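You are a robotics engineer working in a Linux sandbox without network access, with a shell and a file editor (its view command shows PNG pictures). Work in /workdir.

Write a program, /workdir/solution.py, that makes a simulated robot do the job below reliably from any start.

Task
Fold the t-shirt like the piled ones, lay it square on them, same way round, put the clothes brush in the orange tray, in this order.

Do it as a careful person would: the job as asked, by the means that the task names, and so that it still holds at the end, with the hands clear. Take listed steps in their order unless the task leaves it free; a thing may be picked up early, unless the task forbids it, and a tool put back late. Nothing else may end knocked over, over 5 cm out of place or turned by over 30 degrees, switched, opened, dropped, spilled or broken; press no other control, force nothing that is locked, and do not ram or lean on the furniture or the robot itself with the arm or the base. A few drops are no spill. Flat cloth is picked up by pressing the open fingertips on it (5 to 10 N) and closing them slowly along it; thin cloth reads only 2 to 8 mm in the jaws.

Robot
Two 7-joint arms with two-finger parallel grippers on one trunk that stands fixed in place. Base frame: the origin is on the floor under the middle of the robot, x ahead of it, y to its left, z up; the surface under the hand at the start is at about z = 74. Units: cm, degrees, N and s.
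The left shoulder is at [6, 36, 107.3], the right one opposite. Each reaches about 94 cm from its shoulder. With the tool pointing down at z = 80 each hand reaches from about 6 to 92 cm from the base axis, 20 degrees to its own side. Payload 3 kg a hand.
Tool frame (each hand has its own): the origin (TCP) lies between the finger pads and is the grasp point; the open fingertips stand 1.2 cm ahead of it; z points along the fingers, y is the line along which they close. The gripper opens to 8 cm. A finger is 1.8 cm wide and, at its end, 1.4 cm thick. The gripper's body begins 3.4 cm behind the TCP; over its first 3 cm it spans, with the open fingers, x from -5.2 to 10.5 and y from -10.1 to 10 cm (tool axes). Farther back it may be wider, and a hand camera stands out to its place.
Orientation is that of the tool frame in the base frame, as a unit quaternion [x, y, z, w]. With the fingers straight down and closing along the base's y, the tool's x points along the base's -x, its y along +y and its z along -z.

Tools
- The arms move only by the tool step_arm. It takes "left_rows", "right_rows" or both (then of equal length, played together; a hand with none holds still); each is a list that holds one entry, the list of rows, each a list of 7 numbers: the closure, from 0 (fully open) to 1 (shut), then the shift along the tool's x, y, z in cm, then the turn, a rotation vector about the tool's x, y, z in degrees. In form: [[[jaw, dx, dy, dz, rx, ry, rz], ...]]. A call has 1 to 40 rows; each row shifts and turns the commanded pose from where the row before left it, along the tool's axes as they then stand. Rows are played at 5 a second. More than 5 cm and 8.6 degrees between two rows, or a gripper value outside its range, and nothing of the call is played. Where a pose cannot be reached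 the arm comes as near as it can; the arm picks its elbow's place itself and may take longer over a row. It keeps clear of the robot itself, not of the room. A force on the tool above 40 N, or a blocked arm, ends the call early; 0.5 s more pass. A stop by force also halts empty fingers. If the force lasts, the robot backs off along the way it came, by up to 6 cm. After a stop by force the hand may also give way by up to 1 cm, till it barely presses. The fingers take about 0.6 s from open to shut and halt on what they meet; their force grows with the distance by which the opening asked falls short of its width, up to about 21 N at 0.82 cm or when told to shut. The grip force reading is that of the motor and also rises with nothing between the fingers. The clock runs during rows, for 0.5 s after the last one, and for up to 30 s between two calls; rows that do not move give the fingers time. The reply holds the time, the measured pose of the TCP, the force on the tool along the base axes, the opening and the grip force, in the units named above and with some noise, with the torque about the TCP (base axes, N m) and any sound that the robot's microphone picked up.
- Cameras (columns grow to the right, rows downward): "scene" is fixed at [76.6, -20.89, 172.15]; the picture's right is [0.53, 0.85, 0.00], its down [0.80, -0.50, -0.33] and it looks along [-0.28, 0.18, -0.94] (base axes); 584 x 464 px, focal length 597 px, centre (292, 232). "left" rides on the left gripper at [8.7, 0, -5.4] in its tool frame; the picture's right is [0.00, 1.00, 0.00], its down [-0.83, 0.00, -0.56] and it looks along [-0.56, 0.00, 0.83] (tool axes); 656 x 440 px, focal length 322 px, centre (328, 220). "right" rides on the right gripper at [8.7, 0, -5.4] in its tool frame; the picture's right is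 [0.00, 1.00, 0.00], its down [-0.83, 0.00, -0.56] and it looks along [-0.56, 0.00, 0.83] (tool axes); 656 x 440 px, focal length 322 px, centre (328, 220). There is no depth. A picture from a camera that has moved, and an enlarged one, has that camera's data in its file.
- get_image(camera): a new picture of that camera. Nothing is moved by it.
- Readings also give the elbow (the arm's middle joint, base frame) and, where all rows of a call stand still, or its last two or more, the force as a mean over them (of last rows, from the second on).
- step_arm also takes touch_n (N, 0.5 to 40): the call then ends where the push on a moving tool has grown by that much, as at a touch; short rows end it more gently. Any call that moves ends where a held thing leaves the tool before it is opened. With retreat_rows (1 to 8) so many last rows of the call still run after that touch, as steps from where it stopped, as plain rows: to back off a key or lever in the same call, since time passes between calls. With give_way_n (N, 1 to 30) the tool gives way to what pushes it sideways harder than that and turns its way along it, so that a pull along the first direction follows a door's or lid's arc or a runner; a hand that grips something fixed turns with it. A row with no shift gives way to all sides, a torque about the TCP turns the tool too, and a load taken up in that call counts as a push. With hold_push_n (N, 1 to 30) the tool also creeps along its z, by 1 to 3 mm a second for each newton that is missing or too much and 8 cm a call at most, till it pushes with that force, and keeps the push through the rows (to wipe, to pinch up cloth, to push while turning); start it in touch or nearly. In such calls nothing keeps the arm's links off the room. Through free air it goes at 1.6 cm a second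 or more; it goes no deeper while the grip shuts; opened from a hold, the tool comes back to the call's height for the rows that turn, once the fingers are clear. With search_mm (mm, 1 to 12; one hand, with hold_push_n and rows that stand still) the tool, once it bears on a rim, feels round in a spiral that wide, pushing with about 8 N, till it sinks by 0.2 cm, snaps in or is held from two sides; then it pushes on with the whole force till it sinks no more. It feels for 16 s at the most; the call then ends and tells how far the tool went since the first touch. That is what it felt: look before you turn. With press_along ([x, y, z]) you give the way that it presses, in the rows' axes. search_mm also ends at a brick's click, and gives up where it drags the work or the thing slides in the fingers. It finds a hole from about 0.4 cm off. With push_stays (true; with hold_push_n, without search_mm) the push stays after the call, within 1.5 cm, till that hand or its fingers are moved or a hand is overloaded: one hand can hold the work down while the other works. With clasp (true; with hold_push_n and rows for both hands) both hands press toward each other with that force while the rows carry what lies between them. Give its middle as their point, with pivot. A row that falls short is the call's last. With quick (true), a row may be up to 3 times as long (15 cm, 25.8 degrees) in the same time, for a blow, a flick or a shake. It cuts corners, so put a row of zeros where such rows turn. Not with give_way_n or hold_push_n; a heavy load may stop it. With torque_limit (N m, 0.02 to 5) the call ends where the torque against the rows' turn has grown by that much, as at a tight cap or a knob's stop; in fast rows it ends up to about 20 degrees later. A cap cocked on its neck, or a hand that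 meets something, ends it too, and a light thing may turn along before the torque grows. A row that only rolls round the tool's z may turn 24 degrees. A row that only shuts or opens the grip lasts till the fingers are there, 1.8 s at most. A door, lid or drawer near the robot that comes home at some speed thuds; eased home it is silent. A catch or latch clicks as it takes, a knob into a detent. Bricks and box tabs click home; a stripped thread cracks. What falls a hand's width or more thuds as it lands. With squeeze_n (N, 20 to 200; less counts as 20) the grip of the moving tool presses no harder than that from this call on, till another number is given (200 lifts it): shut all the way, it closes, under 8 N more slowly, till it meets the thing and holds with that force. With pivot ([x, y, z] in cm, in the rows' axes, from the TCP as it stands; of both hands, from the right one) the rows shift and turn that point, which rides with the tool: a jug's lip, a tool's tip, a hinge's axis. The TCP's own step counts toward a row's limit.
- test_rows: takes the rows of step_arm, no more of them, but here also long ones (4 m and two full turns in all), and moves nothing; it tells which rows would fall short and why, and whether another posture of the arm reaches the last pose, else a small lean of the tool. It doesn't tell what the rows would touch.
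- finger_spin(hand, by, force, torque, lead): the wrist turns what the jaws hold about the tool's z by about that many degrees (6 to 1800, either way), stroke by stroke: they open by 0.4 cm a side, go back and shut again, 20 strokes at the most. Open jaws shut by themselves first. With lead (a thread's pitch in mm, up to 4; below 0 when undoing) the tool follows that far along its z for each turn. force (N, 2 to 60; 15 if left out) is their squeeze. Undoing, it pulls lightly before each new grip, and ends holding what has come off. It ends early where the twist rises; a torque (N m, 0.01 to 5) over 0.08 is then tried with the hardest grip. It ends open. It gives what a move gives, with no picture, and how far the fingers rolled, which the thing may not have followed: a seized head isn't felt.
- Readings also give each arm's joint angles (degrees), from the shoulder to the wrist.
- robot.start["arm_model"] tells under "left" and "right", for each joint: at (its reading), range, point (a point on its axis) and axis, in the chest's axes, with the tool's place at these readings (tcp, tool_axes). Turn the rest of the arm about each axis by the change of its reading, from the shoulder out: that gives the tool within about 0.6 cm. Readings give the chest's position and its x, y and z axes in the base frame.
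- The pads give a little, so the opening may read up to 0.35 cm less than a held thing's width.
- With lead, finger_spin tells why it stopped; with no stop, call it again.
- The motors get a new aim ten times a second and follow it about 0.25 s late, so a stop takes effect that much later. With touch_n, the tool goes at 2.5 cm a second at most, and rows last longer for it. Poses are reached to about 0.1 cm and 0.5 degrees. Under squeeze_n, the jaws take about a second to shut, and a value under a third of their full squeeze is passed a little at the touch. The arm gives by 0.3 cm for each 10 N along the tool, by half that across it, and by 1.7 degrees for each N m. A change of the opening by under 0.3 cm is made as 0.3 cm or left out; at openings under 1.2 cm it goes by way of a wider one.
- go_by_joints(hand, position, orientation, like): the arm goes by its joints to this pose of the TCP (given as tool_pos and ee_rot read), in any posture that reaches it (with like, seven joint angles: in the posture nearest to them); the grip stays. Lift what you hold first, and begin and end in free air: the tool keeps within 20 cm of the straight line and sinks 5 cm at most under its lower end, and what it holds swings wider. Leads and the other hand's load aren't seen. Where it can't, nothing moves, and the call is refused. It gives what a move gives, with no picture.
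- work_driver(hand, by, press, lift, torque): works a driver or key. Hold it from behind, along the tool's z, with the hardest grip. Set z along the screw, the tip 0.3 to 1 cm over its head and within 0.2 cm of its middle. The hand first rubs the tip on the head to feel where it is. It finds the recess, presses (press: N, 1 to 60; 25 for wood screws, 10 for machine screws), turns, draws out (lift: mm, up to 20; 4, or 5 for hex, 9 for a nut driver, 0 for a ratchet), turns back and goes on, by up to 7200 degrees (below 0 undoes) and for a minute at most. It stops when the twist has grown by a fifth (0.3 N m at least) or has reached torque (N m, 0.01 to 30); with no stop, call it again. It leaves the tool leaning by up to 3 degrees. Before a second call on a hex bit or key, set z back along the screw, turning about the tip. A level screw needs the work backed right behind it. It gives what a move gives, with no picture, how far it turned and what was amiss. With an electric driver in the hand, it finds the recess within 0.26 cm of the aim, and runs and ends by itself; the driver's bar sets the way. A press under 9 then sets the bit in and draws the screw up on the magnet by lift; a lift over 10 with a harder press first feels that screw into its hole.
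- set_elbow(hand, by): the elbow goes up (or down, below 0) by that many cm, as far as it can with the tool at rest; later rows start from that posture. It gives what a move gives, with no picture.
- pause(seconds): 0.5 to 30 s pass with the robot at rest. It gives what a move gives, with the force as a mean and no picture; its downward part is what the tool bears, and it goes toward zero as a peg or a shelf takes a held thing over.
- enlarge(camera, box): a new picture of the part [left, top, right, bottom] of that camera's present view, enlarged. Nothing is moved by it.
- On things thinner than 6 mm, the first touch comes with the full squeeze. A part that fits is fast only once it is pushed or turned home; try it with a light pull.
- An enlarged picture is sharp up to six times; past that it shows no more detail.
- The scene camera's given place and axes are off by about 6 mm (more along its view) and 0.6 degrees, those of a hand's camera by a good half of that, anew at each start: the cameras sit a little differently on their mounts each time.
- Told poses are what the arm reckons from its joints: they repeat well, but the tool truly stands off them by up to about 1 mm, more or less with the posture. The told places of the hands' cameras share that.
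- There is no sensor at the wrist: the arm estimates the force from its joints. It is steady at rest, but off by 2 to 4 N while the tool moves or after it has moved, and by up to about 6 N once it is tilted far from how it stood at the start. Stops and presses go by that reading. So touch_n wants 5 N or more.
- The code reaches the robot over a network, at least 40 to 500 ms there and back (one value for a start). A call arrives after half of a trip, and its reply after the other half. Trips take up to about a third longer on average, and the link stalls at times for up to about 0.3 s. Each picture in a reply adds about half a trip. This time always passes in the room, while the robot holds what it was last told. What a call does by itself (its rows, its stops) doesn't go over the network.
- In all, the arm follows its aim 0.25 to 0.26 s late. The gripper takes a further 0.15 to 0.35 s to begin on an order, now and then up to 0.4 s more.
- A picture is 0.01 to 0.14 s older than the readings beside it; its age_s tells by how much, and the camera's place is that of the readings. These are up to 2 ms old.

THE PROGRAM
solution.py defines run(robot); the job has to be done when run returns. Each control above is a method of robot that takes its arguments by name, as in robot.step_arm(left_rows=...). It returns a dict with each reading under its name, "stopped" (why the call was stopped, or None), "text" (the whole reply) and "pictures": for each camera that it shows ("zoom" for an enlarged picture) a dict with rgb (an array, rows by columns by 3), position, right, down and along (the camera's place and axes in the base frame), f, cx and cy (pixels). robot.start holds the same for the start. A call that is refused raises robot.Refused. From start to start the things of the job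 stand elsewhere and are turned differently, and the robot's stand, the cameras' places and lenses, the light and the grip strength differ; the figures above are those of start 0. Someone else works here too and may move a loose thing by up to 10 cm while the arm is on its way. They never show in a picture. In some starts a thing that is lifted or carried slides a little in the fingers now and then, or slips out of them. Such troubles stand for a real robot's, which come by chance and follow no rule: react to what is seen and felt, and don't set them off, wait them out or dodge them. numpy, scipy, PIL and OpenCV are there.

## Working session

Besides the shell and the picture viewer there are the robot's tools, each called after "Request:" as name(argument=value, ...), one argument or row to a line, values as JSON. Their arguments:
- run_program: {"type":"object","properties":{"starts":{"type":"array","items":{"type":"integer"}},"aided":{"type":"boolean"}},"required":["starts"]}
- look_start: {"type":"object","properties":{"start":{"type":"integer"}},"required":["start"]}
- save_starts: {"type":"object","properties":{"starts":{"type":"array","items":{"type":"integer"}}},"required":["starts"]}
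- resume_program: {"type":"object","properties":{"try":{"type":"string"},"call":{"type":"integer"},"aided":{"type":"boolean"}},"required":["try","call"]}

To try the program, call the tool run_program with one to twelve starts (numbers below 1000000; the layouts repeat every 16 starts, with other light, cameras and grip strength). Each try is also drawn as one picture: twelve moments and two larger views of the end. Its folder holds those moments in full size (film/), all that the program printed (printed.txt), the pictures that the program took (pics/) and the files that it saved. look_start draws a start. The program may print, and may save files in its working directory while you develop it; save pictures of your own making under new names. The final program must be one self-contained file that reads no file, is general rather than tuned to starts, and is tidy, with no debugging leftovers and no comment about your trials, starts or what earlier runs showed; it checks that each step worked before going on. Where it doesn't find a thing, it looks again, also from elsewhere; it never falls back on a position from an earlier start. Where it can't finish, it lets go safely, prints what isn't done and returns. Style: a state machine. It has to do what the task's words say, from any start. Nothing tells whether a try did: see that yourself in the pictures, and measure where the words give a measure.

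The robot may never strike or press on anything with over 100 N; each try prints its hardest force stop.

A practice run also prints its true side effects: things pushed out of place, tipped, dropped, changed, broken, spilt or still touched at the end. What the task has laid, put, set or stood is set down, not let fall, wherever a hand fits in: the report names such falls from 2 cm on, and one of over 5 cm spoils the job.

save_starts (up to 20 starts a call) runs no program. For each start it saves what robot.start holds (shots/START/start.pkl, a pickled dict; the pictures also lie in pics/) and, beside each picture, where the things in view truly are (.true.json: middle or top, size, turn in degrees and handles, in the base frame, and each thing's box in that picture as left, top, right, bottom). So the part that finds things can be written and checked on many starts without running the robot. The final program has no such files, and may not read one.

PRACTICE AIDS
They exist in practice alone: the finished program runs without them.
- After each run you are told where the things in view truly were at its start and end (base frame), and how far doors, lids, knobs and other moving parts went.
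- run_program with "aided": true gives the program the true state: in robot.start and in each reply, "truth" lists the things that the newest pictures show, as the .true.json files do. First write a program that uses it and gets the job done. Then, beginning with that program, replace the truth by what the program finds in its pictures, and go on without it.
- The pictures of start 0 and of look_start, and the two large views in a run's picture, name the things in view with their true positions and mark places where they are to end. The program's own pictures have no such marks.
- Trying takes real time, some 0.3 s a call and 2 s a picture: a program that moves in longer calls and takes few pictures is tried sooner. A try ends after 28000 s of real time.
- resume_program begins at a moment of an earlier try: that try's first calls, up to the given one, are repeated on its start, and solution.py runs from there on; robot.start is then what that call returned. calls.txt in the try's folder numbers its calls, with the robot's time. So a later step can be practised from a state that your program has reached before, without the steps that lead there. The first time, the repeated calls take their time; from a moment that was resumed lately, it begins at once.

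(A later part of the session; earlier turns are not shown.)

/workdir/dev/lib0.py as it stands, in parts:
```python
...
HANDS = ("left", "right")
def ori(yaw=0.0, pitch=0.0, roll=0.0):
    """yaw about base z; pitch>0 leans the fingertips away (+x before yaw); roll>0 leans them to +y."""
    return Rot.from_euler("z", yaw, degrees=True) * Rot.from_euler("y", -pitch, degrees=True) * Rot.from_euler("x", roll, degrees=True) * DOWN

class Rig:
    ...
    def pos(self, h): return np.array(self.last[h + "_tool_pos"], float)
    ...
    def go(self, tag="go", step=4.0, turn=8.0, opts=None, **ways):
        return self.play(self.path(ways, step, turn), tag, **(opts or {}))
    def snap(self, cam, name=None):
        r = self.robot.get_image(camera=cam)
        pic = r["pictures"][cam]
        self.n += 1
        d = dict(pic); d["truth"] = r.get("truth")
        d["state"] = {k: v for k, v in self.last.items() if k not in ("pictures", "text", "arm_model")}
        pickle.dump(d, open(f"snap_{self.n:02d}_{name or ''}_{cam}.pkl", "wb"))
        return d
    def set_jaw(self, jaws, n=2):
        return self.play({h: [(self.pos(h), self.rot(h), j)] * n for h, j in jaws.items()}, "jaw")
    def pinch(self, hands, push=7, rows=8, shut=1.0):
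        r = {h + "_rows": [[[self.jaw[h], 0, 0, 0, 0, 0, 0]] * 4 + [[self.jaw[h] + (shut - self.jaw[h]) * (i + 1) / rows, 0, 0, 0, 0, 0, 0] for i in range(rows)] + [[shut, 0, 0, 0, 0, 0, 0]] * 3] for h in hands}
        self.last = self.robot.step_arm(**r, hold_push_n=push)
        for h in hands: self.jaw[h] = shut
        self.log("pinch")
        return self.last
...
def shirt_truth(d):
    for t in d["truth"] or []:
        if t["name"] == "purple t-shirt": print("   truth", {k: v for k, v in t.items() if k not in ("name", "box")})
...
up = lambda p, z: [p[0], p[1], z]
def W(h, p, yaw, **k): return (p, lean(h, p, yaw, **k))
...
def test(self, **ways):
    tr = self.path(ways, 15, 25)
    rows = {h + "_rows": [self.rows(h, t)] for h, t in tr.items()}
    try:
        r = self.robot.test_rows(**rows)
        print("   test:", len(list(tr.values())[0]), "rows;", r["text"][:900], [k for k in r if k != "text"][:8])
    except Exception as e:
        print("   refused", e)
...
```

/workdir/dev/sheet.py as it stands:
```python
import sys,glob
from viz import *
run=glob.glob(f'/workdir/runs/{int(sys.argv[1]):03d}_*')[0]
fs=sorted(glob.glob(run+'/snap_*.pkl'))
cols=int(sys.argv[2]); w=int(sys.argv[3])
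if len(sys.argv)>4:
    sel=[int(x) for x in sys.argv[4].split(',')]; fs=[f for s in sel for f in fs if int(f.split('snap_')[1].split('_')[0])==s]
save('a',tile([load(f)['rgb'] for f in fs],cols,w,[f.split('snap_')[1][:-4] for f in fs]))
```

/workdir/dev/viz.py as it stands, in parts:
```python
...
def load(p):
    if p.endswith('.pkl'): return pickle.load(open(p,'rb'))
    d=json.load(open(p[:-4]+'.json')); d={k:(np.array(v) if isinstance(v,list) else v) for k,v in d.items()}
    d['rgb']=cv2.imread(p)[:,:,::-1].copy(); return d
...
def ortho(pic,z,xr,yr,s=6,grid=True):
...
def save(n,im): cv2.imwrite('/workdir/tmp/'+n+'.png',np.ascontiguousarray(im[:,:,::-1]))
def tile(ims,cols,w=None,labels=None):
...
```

Request:
resume_program(
  try="009_start9",
  call=10,
)

```text
start 9: the program ran to its end; ended at 75 s after 21 calls; force stops 0; side effects: crew tee is still touched; picture: runs/011_start9/film.png
truly, at the start (base frame, cm): purple t-shirt middle [56.8, -19.4, 75.1], its own corners (two of the hem, then the upper outer ends) [[55.0, -5.6, 77.4], [86.7, -15.1, 74.2], [47.6, 11.1, 74.1], [57.4, -52.8, 74.1]], the middle of its top edge [35.2, -25.2, 74.2], 53% lying open; clothes brush middle [55.2, 24.8, 75.8], turned 75.0 degrees; crew tray top [72.0, 25.0, 74.4], turned -90.0 degrees; orange tray middle [72.0, 25.0, 75.7], turned -90.0 degrees
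truly, at the end (base frame, cm): purple t-shirt middle [46.6, -15.0, 75.8], its own corners (two of the hem, then the upper outer ends) [[67.7, -40.9, 74.2], [76.3, -10.3, 76.5], [36.0, 1.8, 74.1], [38.5, -32.0, 75.7]], the middle of its top edge [33.2, 0.1, 78.6], 53% lying open; clothes brush middle [55.2, 24.8, 75.8], turned 75.0 degrees; crew tray top [72.0, 25.0, 74.4], turned -90.0 degrees; orange tray middle [72.0, 25.0, 75.7], turned -90.0 degrees
['scene']
(46s) [go] t=37.1 stop=None l:[36.0, 10.0, 87.94] F=[1.3, 0.1, -1.6] w=0.42 r:[71.21, -34.18, 75.6] F=[-0.5, -0.6, -0.1] w=5.61
(105s) [pinch] t=43.1 stop=None l:[35.97, 10.03, 87.94] F=[1.2, 0.2, -1.5] w=0.42 r:[71.21, -34.16, 75.41] F=[-1.4, 0.4, 6.8] w=0.46
(120s) [go] t=44.9 stop=None l:[35.97, 10.02, 87.94] F=[1.9, 0.9, -2.0] w=0.42 r:[68.2, -33.99, 84.66] F=[-0.2, -1.4, -1.0] w=0.44
(140s) [go] t=47.2 stop=None l:[35.97, 10.02, 87.94] F=[1.3, 0.3, -0.9] w=0.42 r:[71.79, -33.98, 76.55] F=[-1.8, -0.2, 0.6] w=0.44
(154s) [jaw] t=49.1 stop=None l:[35.98, 10.02, 87.94] F=[1.6, 0.7, -0.9] w=0.42 r:[71.78, -34.0, 76.48] F=[-1.8, -0.3, 0.4] w=4.82
(173s) [go] t=51.5 stop=None l:[36.0, 10.01, 87.93] F=[0.8, 0.6, 0.4] w=0.42 r:[71.17, -21.98, 75.6] F=[1.2, -1.0, -1.0] w=5.61
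(197s) [pinch] t=54.6 stop=None l:[35.97, 10.03, 87.94] F=[1.2, 0.7, 0.2] w=0.42 r:[71.29, -21.94, 75.46] F=[-2.0, -1.7, 8.1] w=0.37
(211s) [go] t=56.4 stop=None l:[35.97, 10.01, 87.94] F=[1.6, 0.0, -0.4] w=0.42 r:[68.09, -22.06, 84.63] F=[-0.9, -1.2, 0.0] w=0.35
(231s) [go] t=58.8 stop=None l:[35.97, 10.03, 87.94] F=[0.9, 0.2, -0.3] w=0.42 r:[71.69, -21.93, 76.58] F=[-1.5, -2.3, 1.6] w=0.35
(244s) [jaw] t=60.6 stop=None l:[35.99, 10.02, 87.94] F=[1.1, 0.6, -0.7] w=0.42 r:[71.61, -21.98, 76.5] F=[-1.5, -1.6, 2.1] w=4.75
(274s) [go] t=64.6 stop=None l:[35.99, 10.02, 87.93] F=[2.0, 0.6, -1.1] w=0.42 r:[74.92, -12.04, 75.52] F=[-1.3, -0.3, 2.4] w=7.96
(304s) [pinch] t=68.9 stop=None l:[35.96, 10.02, 87.94] F=[1.7, 0.6, -1.3] w=0.42 r:[75.1, -12.06, 75.4] F=[-2.7, -1.7, 9.9] w=0.33
(317s) [go] t=70.6 stop=None l:[36.0, 10.02, 87.93] F=[1.8, -0.6, -1.8] w=0.42 r:[71.65, -11.99, 84.29] F=[-0.6, -0.1, -1.8] w=0.33
(336s) [go] t=73.0 stop=None l:[35.97, 10.03, 87.94] F=[1.2, -0.6, -0.7] w=0.42 r:[75.45, -11.94, 76.68] F=[-1.7, -0.6, 0.6] w=0.33
(346s) [jaw] t=74.6 stop=None l:[35.98, 10.02, 87.94] F=[1.0, -0.6, -0.8] w=0.42 r:[75.46, -11.93, 76.6] F=[-1.3, -1.2, 0.6] w=4.77
```

```bash
cd /workdir/dev; python3 sheet.py 11 3 440 1,3,5,2,4,6
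```

```text
(no output)
```

View /workdir/tmp/a.png

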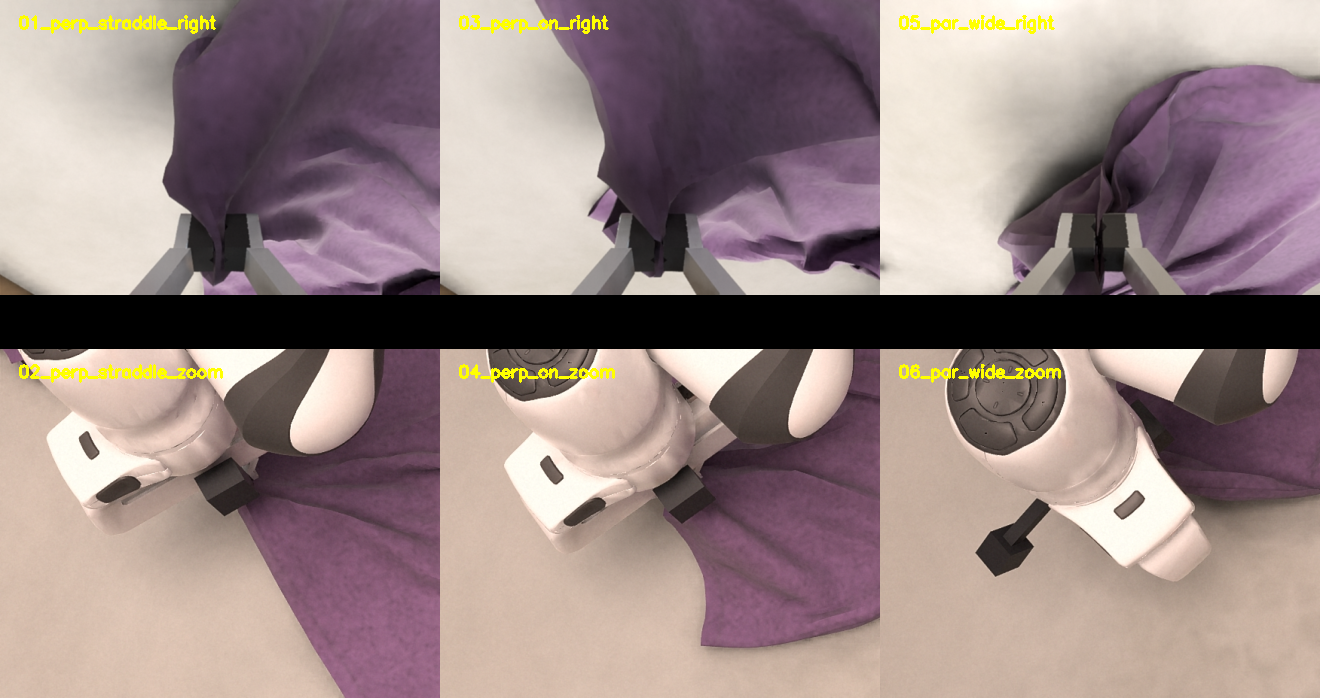

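```bash
cd /workdir/dev && cat > e10.py <<'EOF'
def run(robot):
    g = Rig(robot)
    R = np.array([76.0, -10.3, 0])
    g.jaw["right"] = 0.3
    g.go(step=5, turn=8.5, right=[(up(R, 90), ori(83)), (up(R, 75.55), None)])
    g.pinch(["right"])
    yl, yr = 11.0, -50.0
    def pair(pts, **k):
        return dict(left=[W("left", [x, yl, z], -88, **k) for x, z in pts], right=[W("right", [x, yr, z], 0, **k) for x, z in pts])
    g.go(step=4, left=[([36, 10, 92], ori(-50)), ([42, 10, 104], ori(-70)), W("left", [52, yl, 126], -88), W("left", [57, yl, 131], -88), W("left", [59, yl, 131], -88)],
         right=[(up(R + [-2, -2, 0], 84), None), ([68, -32, 104], ori(40)), W("right", [60, yr + 2, 126], 0), W("right", [59, yr, 131], 0), W("right", [59, yr, 131], 0)])
    robot.pause(seconds=0.6)
    shirt_truth(g.snap("left"))
    g.go(step=2.5, **pair([(57, 127), (43, 116), (31, 106), (33, 103), (42, 97), (52, 88), (59, 80), (62, 76.2)]))
    shirt_truth(g.snap("left"))
    g.set_jaw({"left": 0.6, "right": 0.6}, 1)
    g.go(step=5, turn=8.5, left=[([63, yl, 84], None), ([45, 30, 110], ori(0, -10))], right=[([63, yr, 84], None), ([48, -20, 122], ori(0, -20))])
    shirt_truth(g.snap("right")); g.snap("scene")
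EOF
cat lib0.py e10.py > ../solution.py
```

```text
(no output)
```

Request:
resume_program(
  try="009_start9",
  call=10,
  aided=true,
)

```text
start 9: the program ran to its end; ended at 65 s after 11 calls; force stops 1, the hardest at 40 N; side effects: none; picture: runs/012_start9/film.png
truly, at the start (base frame, cm): purple t-shirt middle [56.8, -19.4, 75.1], its own corners (two of the hem, then the upper outer ends) [[55.0, -5.6, 77.4], [86.7, -15.1, 74.2], [47.6, 11.1, 74.1], [57.4, -52.8, 74.1]], the middle of its top edge [35.2, -25.2, 74.2], 53% lying open; clothes brush middle [55.2, 24.8, 75.8], turned 75.0 degrees; crew tray top [72.0, 25.0, 74.4], turned -90.0 degrees; orange tray middle [72.0, 25.0, 75.7], turned -90.0 degrees
truly, at the end (base frame, cm): purple t-shirt middle [48.3, -16.7, 74.7], its own corners (two of the hem, then the upper outer ends) [[41.6, -52.5, 74.2], [61.9, -51.4, 74.2], [43.8, 2.0, 74.9], [54.2, 0.2, 74.4]], the middle of its top edge [48.6, 13.3, 74.2], 55% lying open; clothes brush middle [55.2, 24.8, 75.8], turned 75.0 degrees; crew tray top [72.0, 25.0, 74.4], turned -90.0 degrees; orange tray middle [72.0, 25.0, 75.7], turned -90.0 degrees
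(34s) [go] t=37.3 stop=None l:[35.99, 10.02, 87.93] F=[1.3, -0.1, -0.7] w=0.42 r:[76.01, -10.53, 75.53] F=[0.4, -1.9, 2.2] w=5.61
(84s) [pinch] t=43.3 stop=None l:[35.98, 10.02, 87.94] F=[1.1, 0.0, -0.4] w=0.42 r:[75.99, -10.46, 75.43] F=[0.3, -1.2, 7.1] w=0.44
(126s) [go] t=48.5 stop=None l:[58.89, 11.02, 131.1] F=[0.7, 0.7, -0.4] w=0.42 r:[58.79, -49.66, 130.87] F=[0.3, -0.8, -0.2] w=0.33
   truth {'centre': [59.2, -16.0, 110.1], 'corners': [[62.9, -52.2, 125.9], [61.2, 15.4, 108.6], [57.0, 13.0, 124.4], [57.1, -51.5, 91.9]], 'top_z': 131.1, 'own_corners': [[57.1, -51.5, 91.9], [62.4, -52.5, 124.6], [61.3, 2.8, 108.9], [55.1, 1.3, 80.8]], 'lies_open': 0.14, 'neck': [59.5, 13.1, 116.1]}
(196s) [go] t=59.0 stop=stopped in row 37 (right hand): the force on the tool passed its limit at 40 N (the readings are from after the stop); the commanded pose is now the measured one l:[61.95, 10.86, 76.28] F=[0.6, 1.7, -0.6] w=0.42 r:[61.79, -50.07, 76.36] F=[-1.4, -1.0, 3.3] w=0.33
   truth {'centre': [48.4, -16.7, 74.7], 'corners': [[65.7, -50.9, 74.2], [62.0, 12.1, 75.0], [37.0, 13.5, 76.2], [32.5, -52.6, 74.4]], 'top_z': 76.6, 'own_corners': [[41.6, -52.5, 74.2], [61.9, -51.8, 74.1], [43.9, 2.0, 75.0], [54.2, 0.3, 74.4]], 'lies_open': 0.55, 'neck': [48.8, 13.3, 74.2]}
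(213s) [jaw] t=60.9 stop=None l:[61.92, 10.85, 76.28] F=[1.7, 1.8, -1.1] w=3.21 r:[61.74, -50.11, 76.36] F=[-1.9, -1.2, 2.5] w=3.23
(224s) [go] t=64.3 stop=None l:[44.93, 30.03, 109.92] F=[0.9, 1.1, -0.2] w=3.21 r:[48.0, -20.09, 121.98] F=[-1.9, -2.0, -0.8] w=3.23
   truth {'centre': [48.3, -16.7, 74.7], 'corners': [[65.7, -50.4, 75.5], [62.8, 11.7, 75.4], [36.9, 13.5, 76.1], [32.5, -52.6, 74.4]], 'top_z': 76.6, 'own_corners': [[41.6, -52.5, 74.2], [61.9, -51.4, 74.2], [43.8, 2.0, 74.9], [54.2, 0.2, 74.4]], 'lies_open': 0.55, 'neck': [48.6, 13.3, 74.2]}
```

```bash
cd /workdir/dev; python3 -c "
from viz import *
R='../runs/012_start9/'
a=ortho(load(R+'snap_03__right.pkl'),74.8,(25,75),(-62,22),8)
save('a',tile([a]+[load(R+f)['rgb'] for f in ('snap_04__scene.pkl',)],2))"
```

```text
(no output)
```

View /workdir/tmp/a.png

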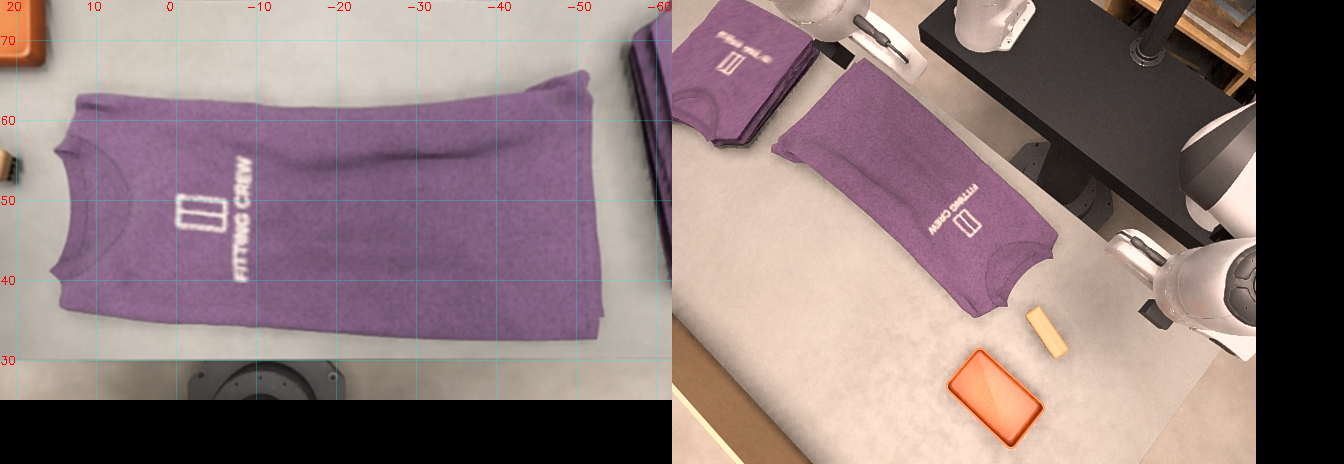

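```bash
cd /workdir/dev && cat > e11.py <<'EOF'
def run(robot):
    g = Rig(robot)
    L, R = np.array([39.0, 11.4, 0]), np.array([60.8, 10.2, 0])
    g.jaw = {"left": 0.35, "right": 0.35}
    g.test(left=[(up(L, 95), ori(0, 20)), (up(L, 76), None)], right=[(up(R + [0, -15, 0], 105), ori(90)), (up(R, 95), ori(175)), (up(R, 76), None)])
    g.go(step=5, turn=8.5, left=[(up(L + [-3, 8, 0], 95), ori(0, 20)), (up(L, 88), None), (up(L, 76.2), None)], right=[(up(R + [0, -15, 0], 105), ori(90)), (up(R, 88), ori(175)), (up(R, 76.0), None)])
    if abs(g.pos("left")[2] - 76) > 1: return
    g.pinch(HANDS)
    hw = 11.0
    def pair(pts, **k):
        out = dict(left=[], right=[])
        for x, y, z, a in pts:
            d = np.array([math.sin(math.radians(a)), -math.cos(math.radians(a)), 0]) * hw
            c = np.array([x, y, z])
            out["left"].append(W("left", c - d, a - 90, least=20 * a / 90))
            out["right"].append(W("right", c + d, a + 90 - 5 * a / 90))
        return out
    g.go(step=4, **pair([(50, 8, 86, 90), (50, 0, 110, 85), (52, -10, 130, 60), (56, -18, 142, 25), (62, -22, 143, 0), (68, -24, 143, 0)]))
    robot.pause(seconds=0.6)
    shirt_truth(g.snap("left")); g.snap("scene")
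    g.go(step=3, **pair([(67, -24, 139, 0), (50, -24, 125, 0), (33, -24, 110, 0), (36, -24, 106, 0), (50, -24, 96, 0), (62, -24, 84, 0), (68, -24, 78.2, 0)]))
    g.set_jaw({"left": 0.6, "right": 0.6}, 1)
    g.go(step=5, turn=8.5, left=[([69, -13, 86], None), ([45, 30, 110], ori(0, -10))], right=[([69, -35, 86], None), ([50, -26, 112], ori(0, -20))])
    shirt_truth(g.snap("right")); g.snap("scene")
EOF
cat lib0.py e11.py > ../solution.py
```

```text
(no output)
```

Request:
resume_program(
  try="012_start9",
  call=21,
  aided=true,
)

```text
start 9: the program ran to its end; ended at 103 s after 13 calls; force stops 1, the hardest at 40 N; side effects: none; picture: runs/013_start9/film.png
truly, at the start (base frame, cm): purple t-shirt middle [56.8, -19.4, 75.1], its own corners (two of the hem, then the upper outer ends) [[55.0, -5.6, 77.4], [86.7, -15.1, 74.2], [47.6, 11.1, 74.1], [57.4, -52.8, 74.1]], the middle of its top edge [35.2, -25.2, 74.2], 53% lying open; clothes brush middle [55.2, 24.8, 75.8], turned 75.0 degrees; crew tray top [72.0, 25.0, 74.4], turned -90.0 degrees; orange tray middle [72.0, 25.0, 75.7], turned -90.0 degrees
truly, at the end (base frame, cm): purple t-shirt middle [54.3, -22.4, 75.5], its own corners (two of the hem, then the upper outer ends) [[69.4, -13.3, 74.3], [67.4, -39.6, 74.3], [50.9, -27.0, 74.5], [46.4, -5.7, 78.4]], the middle of its top edge [71.1, -22.6, 74.2], 33% lying open; clothes brush middle [55.2, 24.8, 75.8], turned 75.0 degrees; crew tray top [72.0, 25.0, 74.4], turned -90.0 degrees; orange tray middle [72.0, 25.0, 75.7], turned -90.0 degrees
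   test: 10 rows; every row is in reach ['stopped', 'every row is in reach', 'truth', 'pictures']
(210s) [go] t=71.7 stop=None l:[39.01, 11.22, 76.31] F=[1.4, 0.0, -0.7] w=5.21 r:[60.92, 10.16, 75.96] F=[-0.5, -0.7, -1.1] w=5.24
(303s) [pinch] t=77.8 stop=None l:[39.3, 11.16, 75.78] F=[-1.1, -0.9, 6.5] w=0.88 r:[60.87, 10.15, 75.62] F=[-1.1, -0.8, 7.3] w=0.48
(326s) [go] t=79.8 stop=None l:[39.03, 8.2, 85.11] F=[2.7, 1.7, -0.6] w=0.42 r:[61.04, 7.91, 85.63] F=[-1.0, -0.9, 0.6] w=0.46
   SHORT: ['left hand out of reach, approached as far as the arm can: row 3 (row 3: joint 3 at its end (1 is at the shoulder); short by 0.5 cm and 1.0 degrees)', 'stops so far: 1, the hardest at 40 N']
   truth {'centre': [48.9, -15.4, 76.1], 'corners': [[65.8, -49.5, 74.2], [63.0, 8.4, 86.6], [37.5, 10.5, 84.5], [32.7, -50.9, 74.4]], 'top_z': 86.9, 'own_corners': [[41.8, -51.0, 74.2], [61.9, -50.6, 74.2], [44.8, 3.5, 76.0], [54.9, 1.6, 74.3]], 'lies_open': 0.51, 'neck': [48.9, 9.5, 82.5]}
(449s) [go] t=95.7 stop=None l:[68.03, -12.97, 78.36] F=[-0.8, -0.6, -1.3] w=0.4 r:[67.9, -34.91, 77.93] F=[-2.3, 0.9, 1.1] w=0.46
(461s) [jaw] t=97.1 stop=None l:[68.13, -12.95, 78.28] F=[-0.1, -0.9, -1.1] w=3.19 r:[67.89, -34.89, 77.93] F=[-1.6, 0.0, 0.2] w=3.17
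(476s) [go] t=101.3 stop=None l:[44.91, 30.0, 109.88] F=[1.5, 0.4, -1.2] w=3.19 r:[49.9, -26.0, 111.97] F=[-2.8, -1.2, 0.4] w=3.17
   truth {'centre': [54.3, -22.4, 75.5], 'corners': [[68.6, -8.0, 75.3], [42.6, -2.9, 75.9], [39.7, -37.8, 75.2], [66.8, -40.9, 74.4]], 'top_z': 79.0, 'own_corners': [[69.4, -13.3, 74.3], [67.4, -39.6, 74.3], [50.9, -27.0, 74.5], [46.4, -5.7, 78.4]], 'lies_open': 0.33, 'neck': [71.1, -22.6, 74.2]}
```

```bash
cd /workdir/dev; cat ../runs/012*/calls.txt | tail -4; ls ../runs/013*/
```

```text
18 60.9 s step_arm
19 64.3 s step_arm
20 64.6 s get_image
21 65.1 s get_image
calls.txt
film
film.png
pics
printed.txt
snap_01__left.pkl
snap_02__scene.pkl
snap_03__right.pkl
snap_04__scene.pkl
solution.py
```

```bash
cd /workdir/dev; python3 -c "
from viz import *
import glob
R='../runs/013_start9/'
a=ortho(load(R+'snap_03__right.pkl'),75.5,(30,80),(-55,5),9)
fs=sorted(glob.glob(R+'film/*.png')); print(fs)
print(load(R+'snap_01__left.pkl')['state'])
save('a',tile([a,load(R+'snap_04__scene.pkl')['rgb']],2))"
```

```text
['../runs/013_start9/film/00_33s.png', '../runs/013_start9/film/01_43s.png', '../runs/013_start9/film/02_49s.png', '../runs/013_start9/film/03_59s.png', '../runs/013_start9/film/04_64s.png', '../runs/013_start9/film/05_65s.png', '../runs/013_start9/film/06_78s.png', '../runs/013_start9/film/07_82s.png', '../runs/013_start9/film/08_91s.png', '../runs/013_start9/film/09_97s.png', '../runs/013_start9/film/10_102s.png', '../runs/013_start9/film/11_103s.png']
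{'stopped': None, 'time_s': 79.8, 'left_tool_pos': [39.03, 8.2, 85.11], 'left_ee_rot': [0.002, 0.986, -0.105, 0.133], 'left_force': [2.7, 1.7, -0.6], 'left_moment': [-0.14, 0.24, 0.02], 'left_grip_width': 0.42, 'left_grasp_force': 21.8, 'left_joint angles': [-130.3, -7.8, 163.6, 159.6, -30.5, -7.6, 64.5], 'left_elbow': [15.6, 28.3, 137.49], 'left hand out of reach, approached as far as the arm can': 'row 3 (row 3: joint 3 at its end (1 is at the shoulder); short by 0.5 cm and 1.0 degrees)', 'right_tool_pos': [61.04, 7.91, 85.63], 'right_ee_rot': [0.999, -0.043, -0.003, 0.002], 'right_force': [-1.0, -0.9, 0.6], 'right_moment': [0.01, 0.04, -0.11], 'right_grip_width': 0.46, 'right_grasp_force': 22.2, 'right_joint angles': [51.8, 43.4, -16.1, 88.5, 14.4, 50.5, -144.5], 'right_elbow': [24.81, -15.77, 124.78], "left joints allow a turn about the tool's z of": [310.0, -70.0], "right joints allow a turn about the tool's z of": [250.0, -90.0], 'chest position': [-0.0, 0.02, 107.31], 'chest axes': [[1.0, 0.0, 0.0], [0.0, 1.0, 0.0], [0.0, 0.0, 1.0]], 'stops so far': '1, the hardest at 40 N', 'truth': [{'name': 'purple t-shirt', 'centre': [48.9, -15.4, 76.1], 'corners': [[65.8, -49.5, 74.2], [63.0, 8.4, 86.6], [37.5, 10.5, 84.5], [32.7, -50.9, 74.4]], 'top_z': 86.9, 'own_corners': [[41.8, -51.0, 74.2], [61.9, -50.6, 74.2], [44.8, 3.5, 76.0], [54.9, 1.6, 74.3]], 'lies_open': 0.51, 'neck': [48.9, 9.5, 82.5]}, {'name': 'clothes brush', 'centre': [55.2, 24.8, 75.8], 'size': [11.0, 3.8, 3.6], 'yaw': 75.0, 'tilt': 0, 'foot_top_z': [74.0, 77.6]}, {'name': 'crew tray', 'top': [72.0, 25.0, 74.4], 'size': [17.2, 10.2], 'yaw': -90.0}, {'name': 'orange tray', 'centre': [72.0, 25.0, 75.7], 'size': [18.0, 11.0, 3.5], 'yaw': -90.0, 'tilt': 0, 'foot_top_z': [74.0, 77.5]}]}
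```

View /workdir/tmp/a.png

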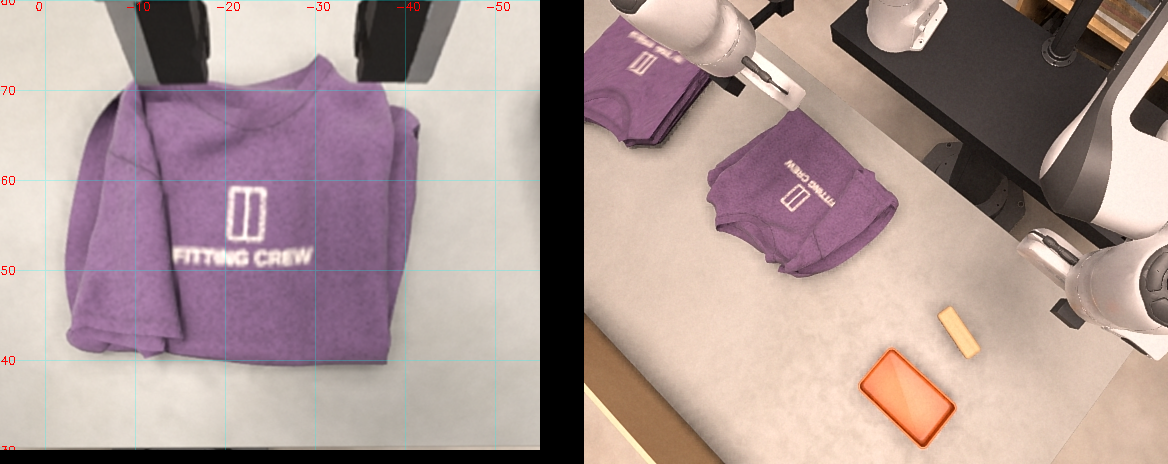

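```bash
cd /workdir/dev; python3 -c "
from viz import *
import glob
for r in ('009','010','012','013'):
  for f in sorted(glob.glob(f'../runs/{r}*/snap*pkl')):
    s=load(f).get('state')
    if s and 'scene' not in f: print(r,s['time_s'],s['left_tool_pos'],s['left_joint angles'],'|',s['right_tool_pos'],s['right_joint angles'])
"
sed -i 's|F={r\[h+'"'"'_force'"'"'\]} w={r\[h+'"'"'_grip_width'"'"'\]}"|Fz={r[h+'"'"'_force'"'"'][2]} w={r[h+'"'"'_grip_width'"'"']} j={[round(a) for a in r[h+'"'"'_joint angles'"'"']]}".replace(", ",",")|' lib0.py; grep -n "Fz" lib0.py
cat > e12.py <<'EOF'
def run(robot):
    g = Rig(robot)
    L, R = np.array([34.6, -20.7, 0]), np.array([60.8, -20.7, 0])
    g.jaw = {"left": 0.25, "right": 0.25}
    g.go(step=5, turn=8.5, right=[(up(R + [0, -15, 0], 105), ori(90)), (up(R, 88), ori(180))])
    for pitch in (0, 15, 30):
        g.test(left=[(up(L + [0, 25, 0], 95), ori(0, pitch)), (up(L, 88), None), (up(L, 76), None)], right=[(up(R, 88), None), (up(R, 88), None), (up(R, 76), None)])
    for roll in (-15, -30):
        g.test(left=[(up(L + [0, 25, 0], 95), ori(0, 10, roll)), (up(L, 88), None), (up(L, 76), None)], right=[(up(R, 88), None), (up(R, 88), None), (up(R, 76), None)])
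    for y in (-15,-10,-5):
        g.test(left=[([34.6, y+25, 95], ori(0, 10)), ([34.6, y, 88], None), ([34.6, y, 76], None)], right=[([60.8,y,88], None), ([60.8,y,88], None), ([60.8,y,76], None)])
EOF
cat lib0.py e12.py > ../solution.py
```

```text
009 17.4 [73.96, -2.33, 141.63] [18.1, 19.8, 15.1, 66.0, -9.2, 38.2, 33.4] | [74.13, -36.09, 145.99] [13.8, 8.2, -16.0, 67.4, 3.5, 61.9, -91.3]
009 32.7 [36.01, 10.0, 87.91] [22.4, -3.5, 19.0, 156.7, 3.1, 26.7, -6.3] | [56.05, -24.96, 108.09] [49.3, -4.6, -36.4, 120.4, -1.7, 68.1, 14.1]
010 37.3 [35.99, 10.02, 87.94] [22.4, -3.5, 19.0, 156.8, 3.1, 26.7, -6.4] | [75.79, -10.57, 75.73] [39.9, 58.4, -22.2, 85.5, 21.1, 27.6, 19.2]
010 42.9 [35.99, 10.03, 87.94] [22.4, -3.5, 19.0, 156.8, 3.1, 26.7, -6.4] | [75.82, -10.22, 83.67] [42.1, 49.3, -24.7, 89.4, 18.5, 32.5, 20.1]
010 49.3 [83.84, 9.12, 131.24] [15.7, 27.5, 4.8, 66.1, -3.7, 35.4, -67.4] | [84.19, -51.41, 131.11] [23.3, 35.1, -55.3, 62.8, 38.6, 54.0, 65.1]
010 62.1 [30.61, 8.73, 79.99] [111.5, 21.0, -51.4, 152.6, 158.0, 16.3, -178.8] | [31.85, -51.55, 77.6] [69.6, 48.0, -62.9, 167.1, 151.3, 38.3, -37.5]
012 48.5 [58.89, 11.02, 131.1] [20.9, 9.3, 5.2, 71.1, -1.0, 99.6, -62.0] | [58.79, -49.66, 130.87] [27.9, 0.7, -42.7, 82.7, 0.3, 96.6, -14.6]
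012 59.0 [61.95, 10.86, 76.28] [18.4, 39.9, 5.6, 110.7, -7.3, 30.1, -59.3] | [61.79, -50.07, 76.36] [22.4, 43.3, -34.7, 116.4, 43.3, 34.5, -42.4]
012 64.3 [44.93, 30.03, 109.92] [9.8, -22.5, -1.7, 136.2, 1.1, 75.6, 8.1] | [48.0, -20.09, 121.98] [66.1, -10.5, -43.7, 102.8, 0.7, 103.1, 24.0]
013 79.8 [39.03, 8.2, 85.11] [-130.3, -7.8, 163.6, 159.6, -30.5, -7.6, 64.5] | [61.04, 7.91, 85.63] [51.8, 43.4, -16.1, 88.5, 14.4, 50.5, -144.5]
013 101.3 [44.91, 30.0, 109.88] [-52.1, -37.6, 50.8, 134.4, 26.7, 83.2, -16.4] | [49.9, -26.0, 111.97] [77.5, -14.1, -61.2, 116.0, -6.2, 90.1, 20.0]
23:        print(f"[{tag}] t={r['time_s']} stop={r.get('stopped')}", *[f"{h[0]}:{r[h+'_tool_pos']} Fz={r[h+'_force'][2]} w={r[h+'_grip_width']} j={[round(a) for a in r[h+'_joint angles']]}".replace(", ",",") for h in HANDS], flush=True)
```

Request:
resume_program(
  try="012_start9",
  call=21,
)

```text
start 9: the program ran to its end; ended at 73 s after 9 calls; force stops 0; side effects: none; picture: runs/014_start9/film.png
truly, at the start (base frame, cm): purple t-shirt middle [56.8, -19.4, 75.1], its own corners (two of the hem, then the upper outer ends) [[55.0, -5.6, 77.4], [86.7, -15.1, 74.2], [47.6, 11.1, 74.1], [57.4, -52.8, 74.1]], the middle of its top edge [35.2, -25.2, 74.2], 53% lying open; clothes brush middle [55.2, 24.8, 75.8], turned 75.0 degrees; crew tray top [72.0, 25.0, 74.4], turned -90.0 degrees; orange tray middle [72.0, 25.0, 75.7], turned -90.0 degrees
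truly, at the end (base frame, cm): purple t-shirt middle [48.3, -16.7, 74.7], its own corners (two of the hem, then the upper outer ends) [[41.6, -52.5, 74.2], [61.9, -51.4, 74.2], [43.8, 2.0, 74.9], [54.2, 0.2, 74.4]], the middle of its top edge [48.6, 13.3, 74.2], 55% lying open; clothes brush middle [55.2, 24.8, 75.8], turned 75.0 degrees; crew tray top [72.0, 25.0, 74.4], turned -90.0 degrees; orange tray middle [72.0, 25.0, 75.7], turned -90.0 degrees
(4s) [go] t=70.6 stop=None l:[44.92,30.07,109.93] Fz=0.0 w=3.21 j=[10,-22,-2,136,1,76,8] r:[60.87,-20.7,87.97] Fz=-1.0 w=6.05 j=[53,25,-38,122,23,40,-180]
   test: 6 rows; every row is in reach ['stopped', 'every row is in reach', 'pictures']
   test: 6 rows; every row is in reach ['stopped', 'every row is in reach', 'pictures']
   test: 6 rows; every row is in reach ['stopped', 'every row is in reach', 'pictures']
   test: 6 rows; every row is in reach ['stopped', 'every row is in reach', 'pictures']
   test: 6 rows; every row is in reach ['stopped', 'every row is in reach', 'pictures']
   test: 5 rows; every row is in reach ['stopped', 'every row is in reach', 'pictures']
   test: 5 rows; every row is in reach ['stopped', 'every row is in reach', 'pictures']
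   test: 5 rows; every row is in reach ['stopped', 'every row is in reach', 'pictures']
```

```bash
cd /workdir/dev; cut -c1-260 ../runs/014*/printed.txt
```

```text
(4s) [go] t=70.6 stop=None l:[44.92,30.07,109.93] Fz=0.0 w=3.21 j=[10,-22,-2,136,1,76,8] r:[60.87,-20.7,87.97] Fz=-1.0 w=6.05 j=[53,25,-38,122,23,40,-180]
   test: 6 rows; every row is in reach ['stopped', 'every row is in reach', 'pictures']
   test: 6 rows; every row is in reach ['stopped', 'every row is in reach', 'pictures']
   test: 6 rows; every row is in reach ['stopped', 'every row is in reach', 'pictures']
   test: 6 rows; every row is in reach ['stopped', 'every row is in reach', 'pictures']
   test: 6 rows; every row is in reach ['stopped', 'every row is in reach', 'pictures']
   test: 5 rows; every row is in reach ['stopped', 'every row is in reach', 'pictures']
   test: 5 rows; every row is in reach ['stopped', 'every row is in reach', 'pictures']
   test: 5 rows; every row is in reach ['stopped', 'every row is in reach', 'pictures']
```

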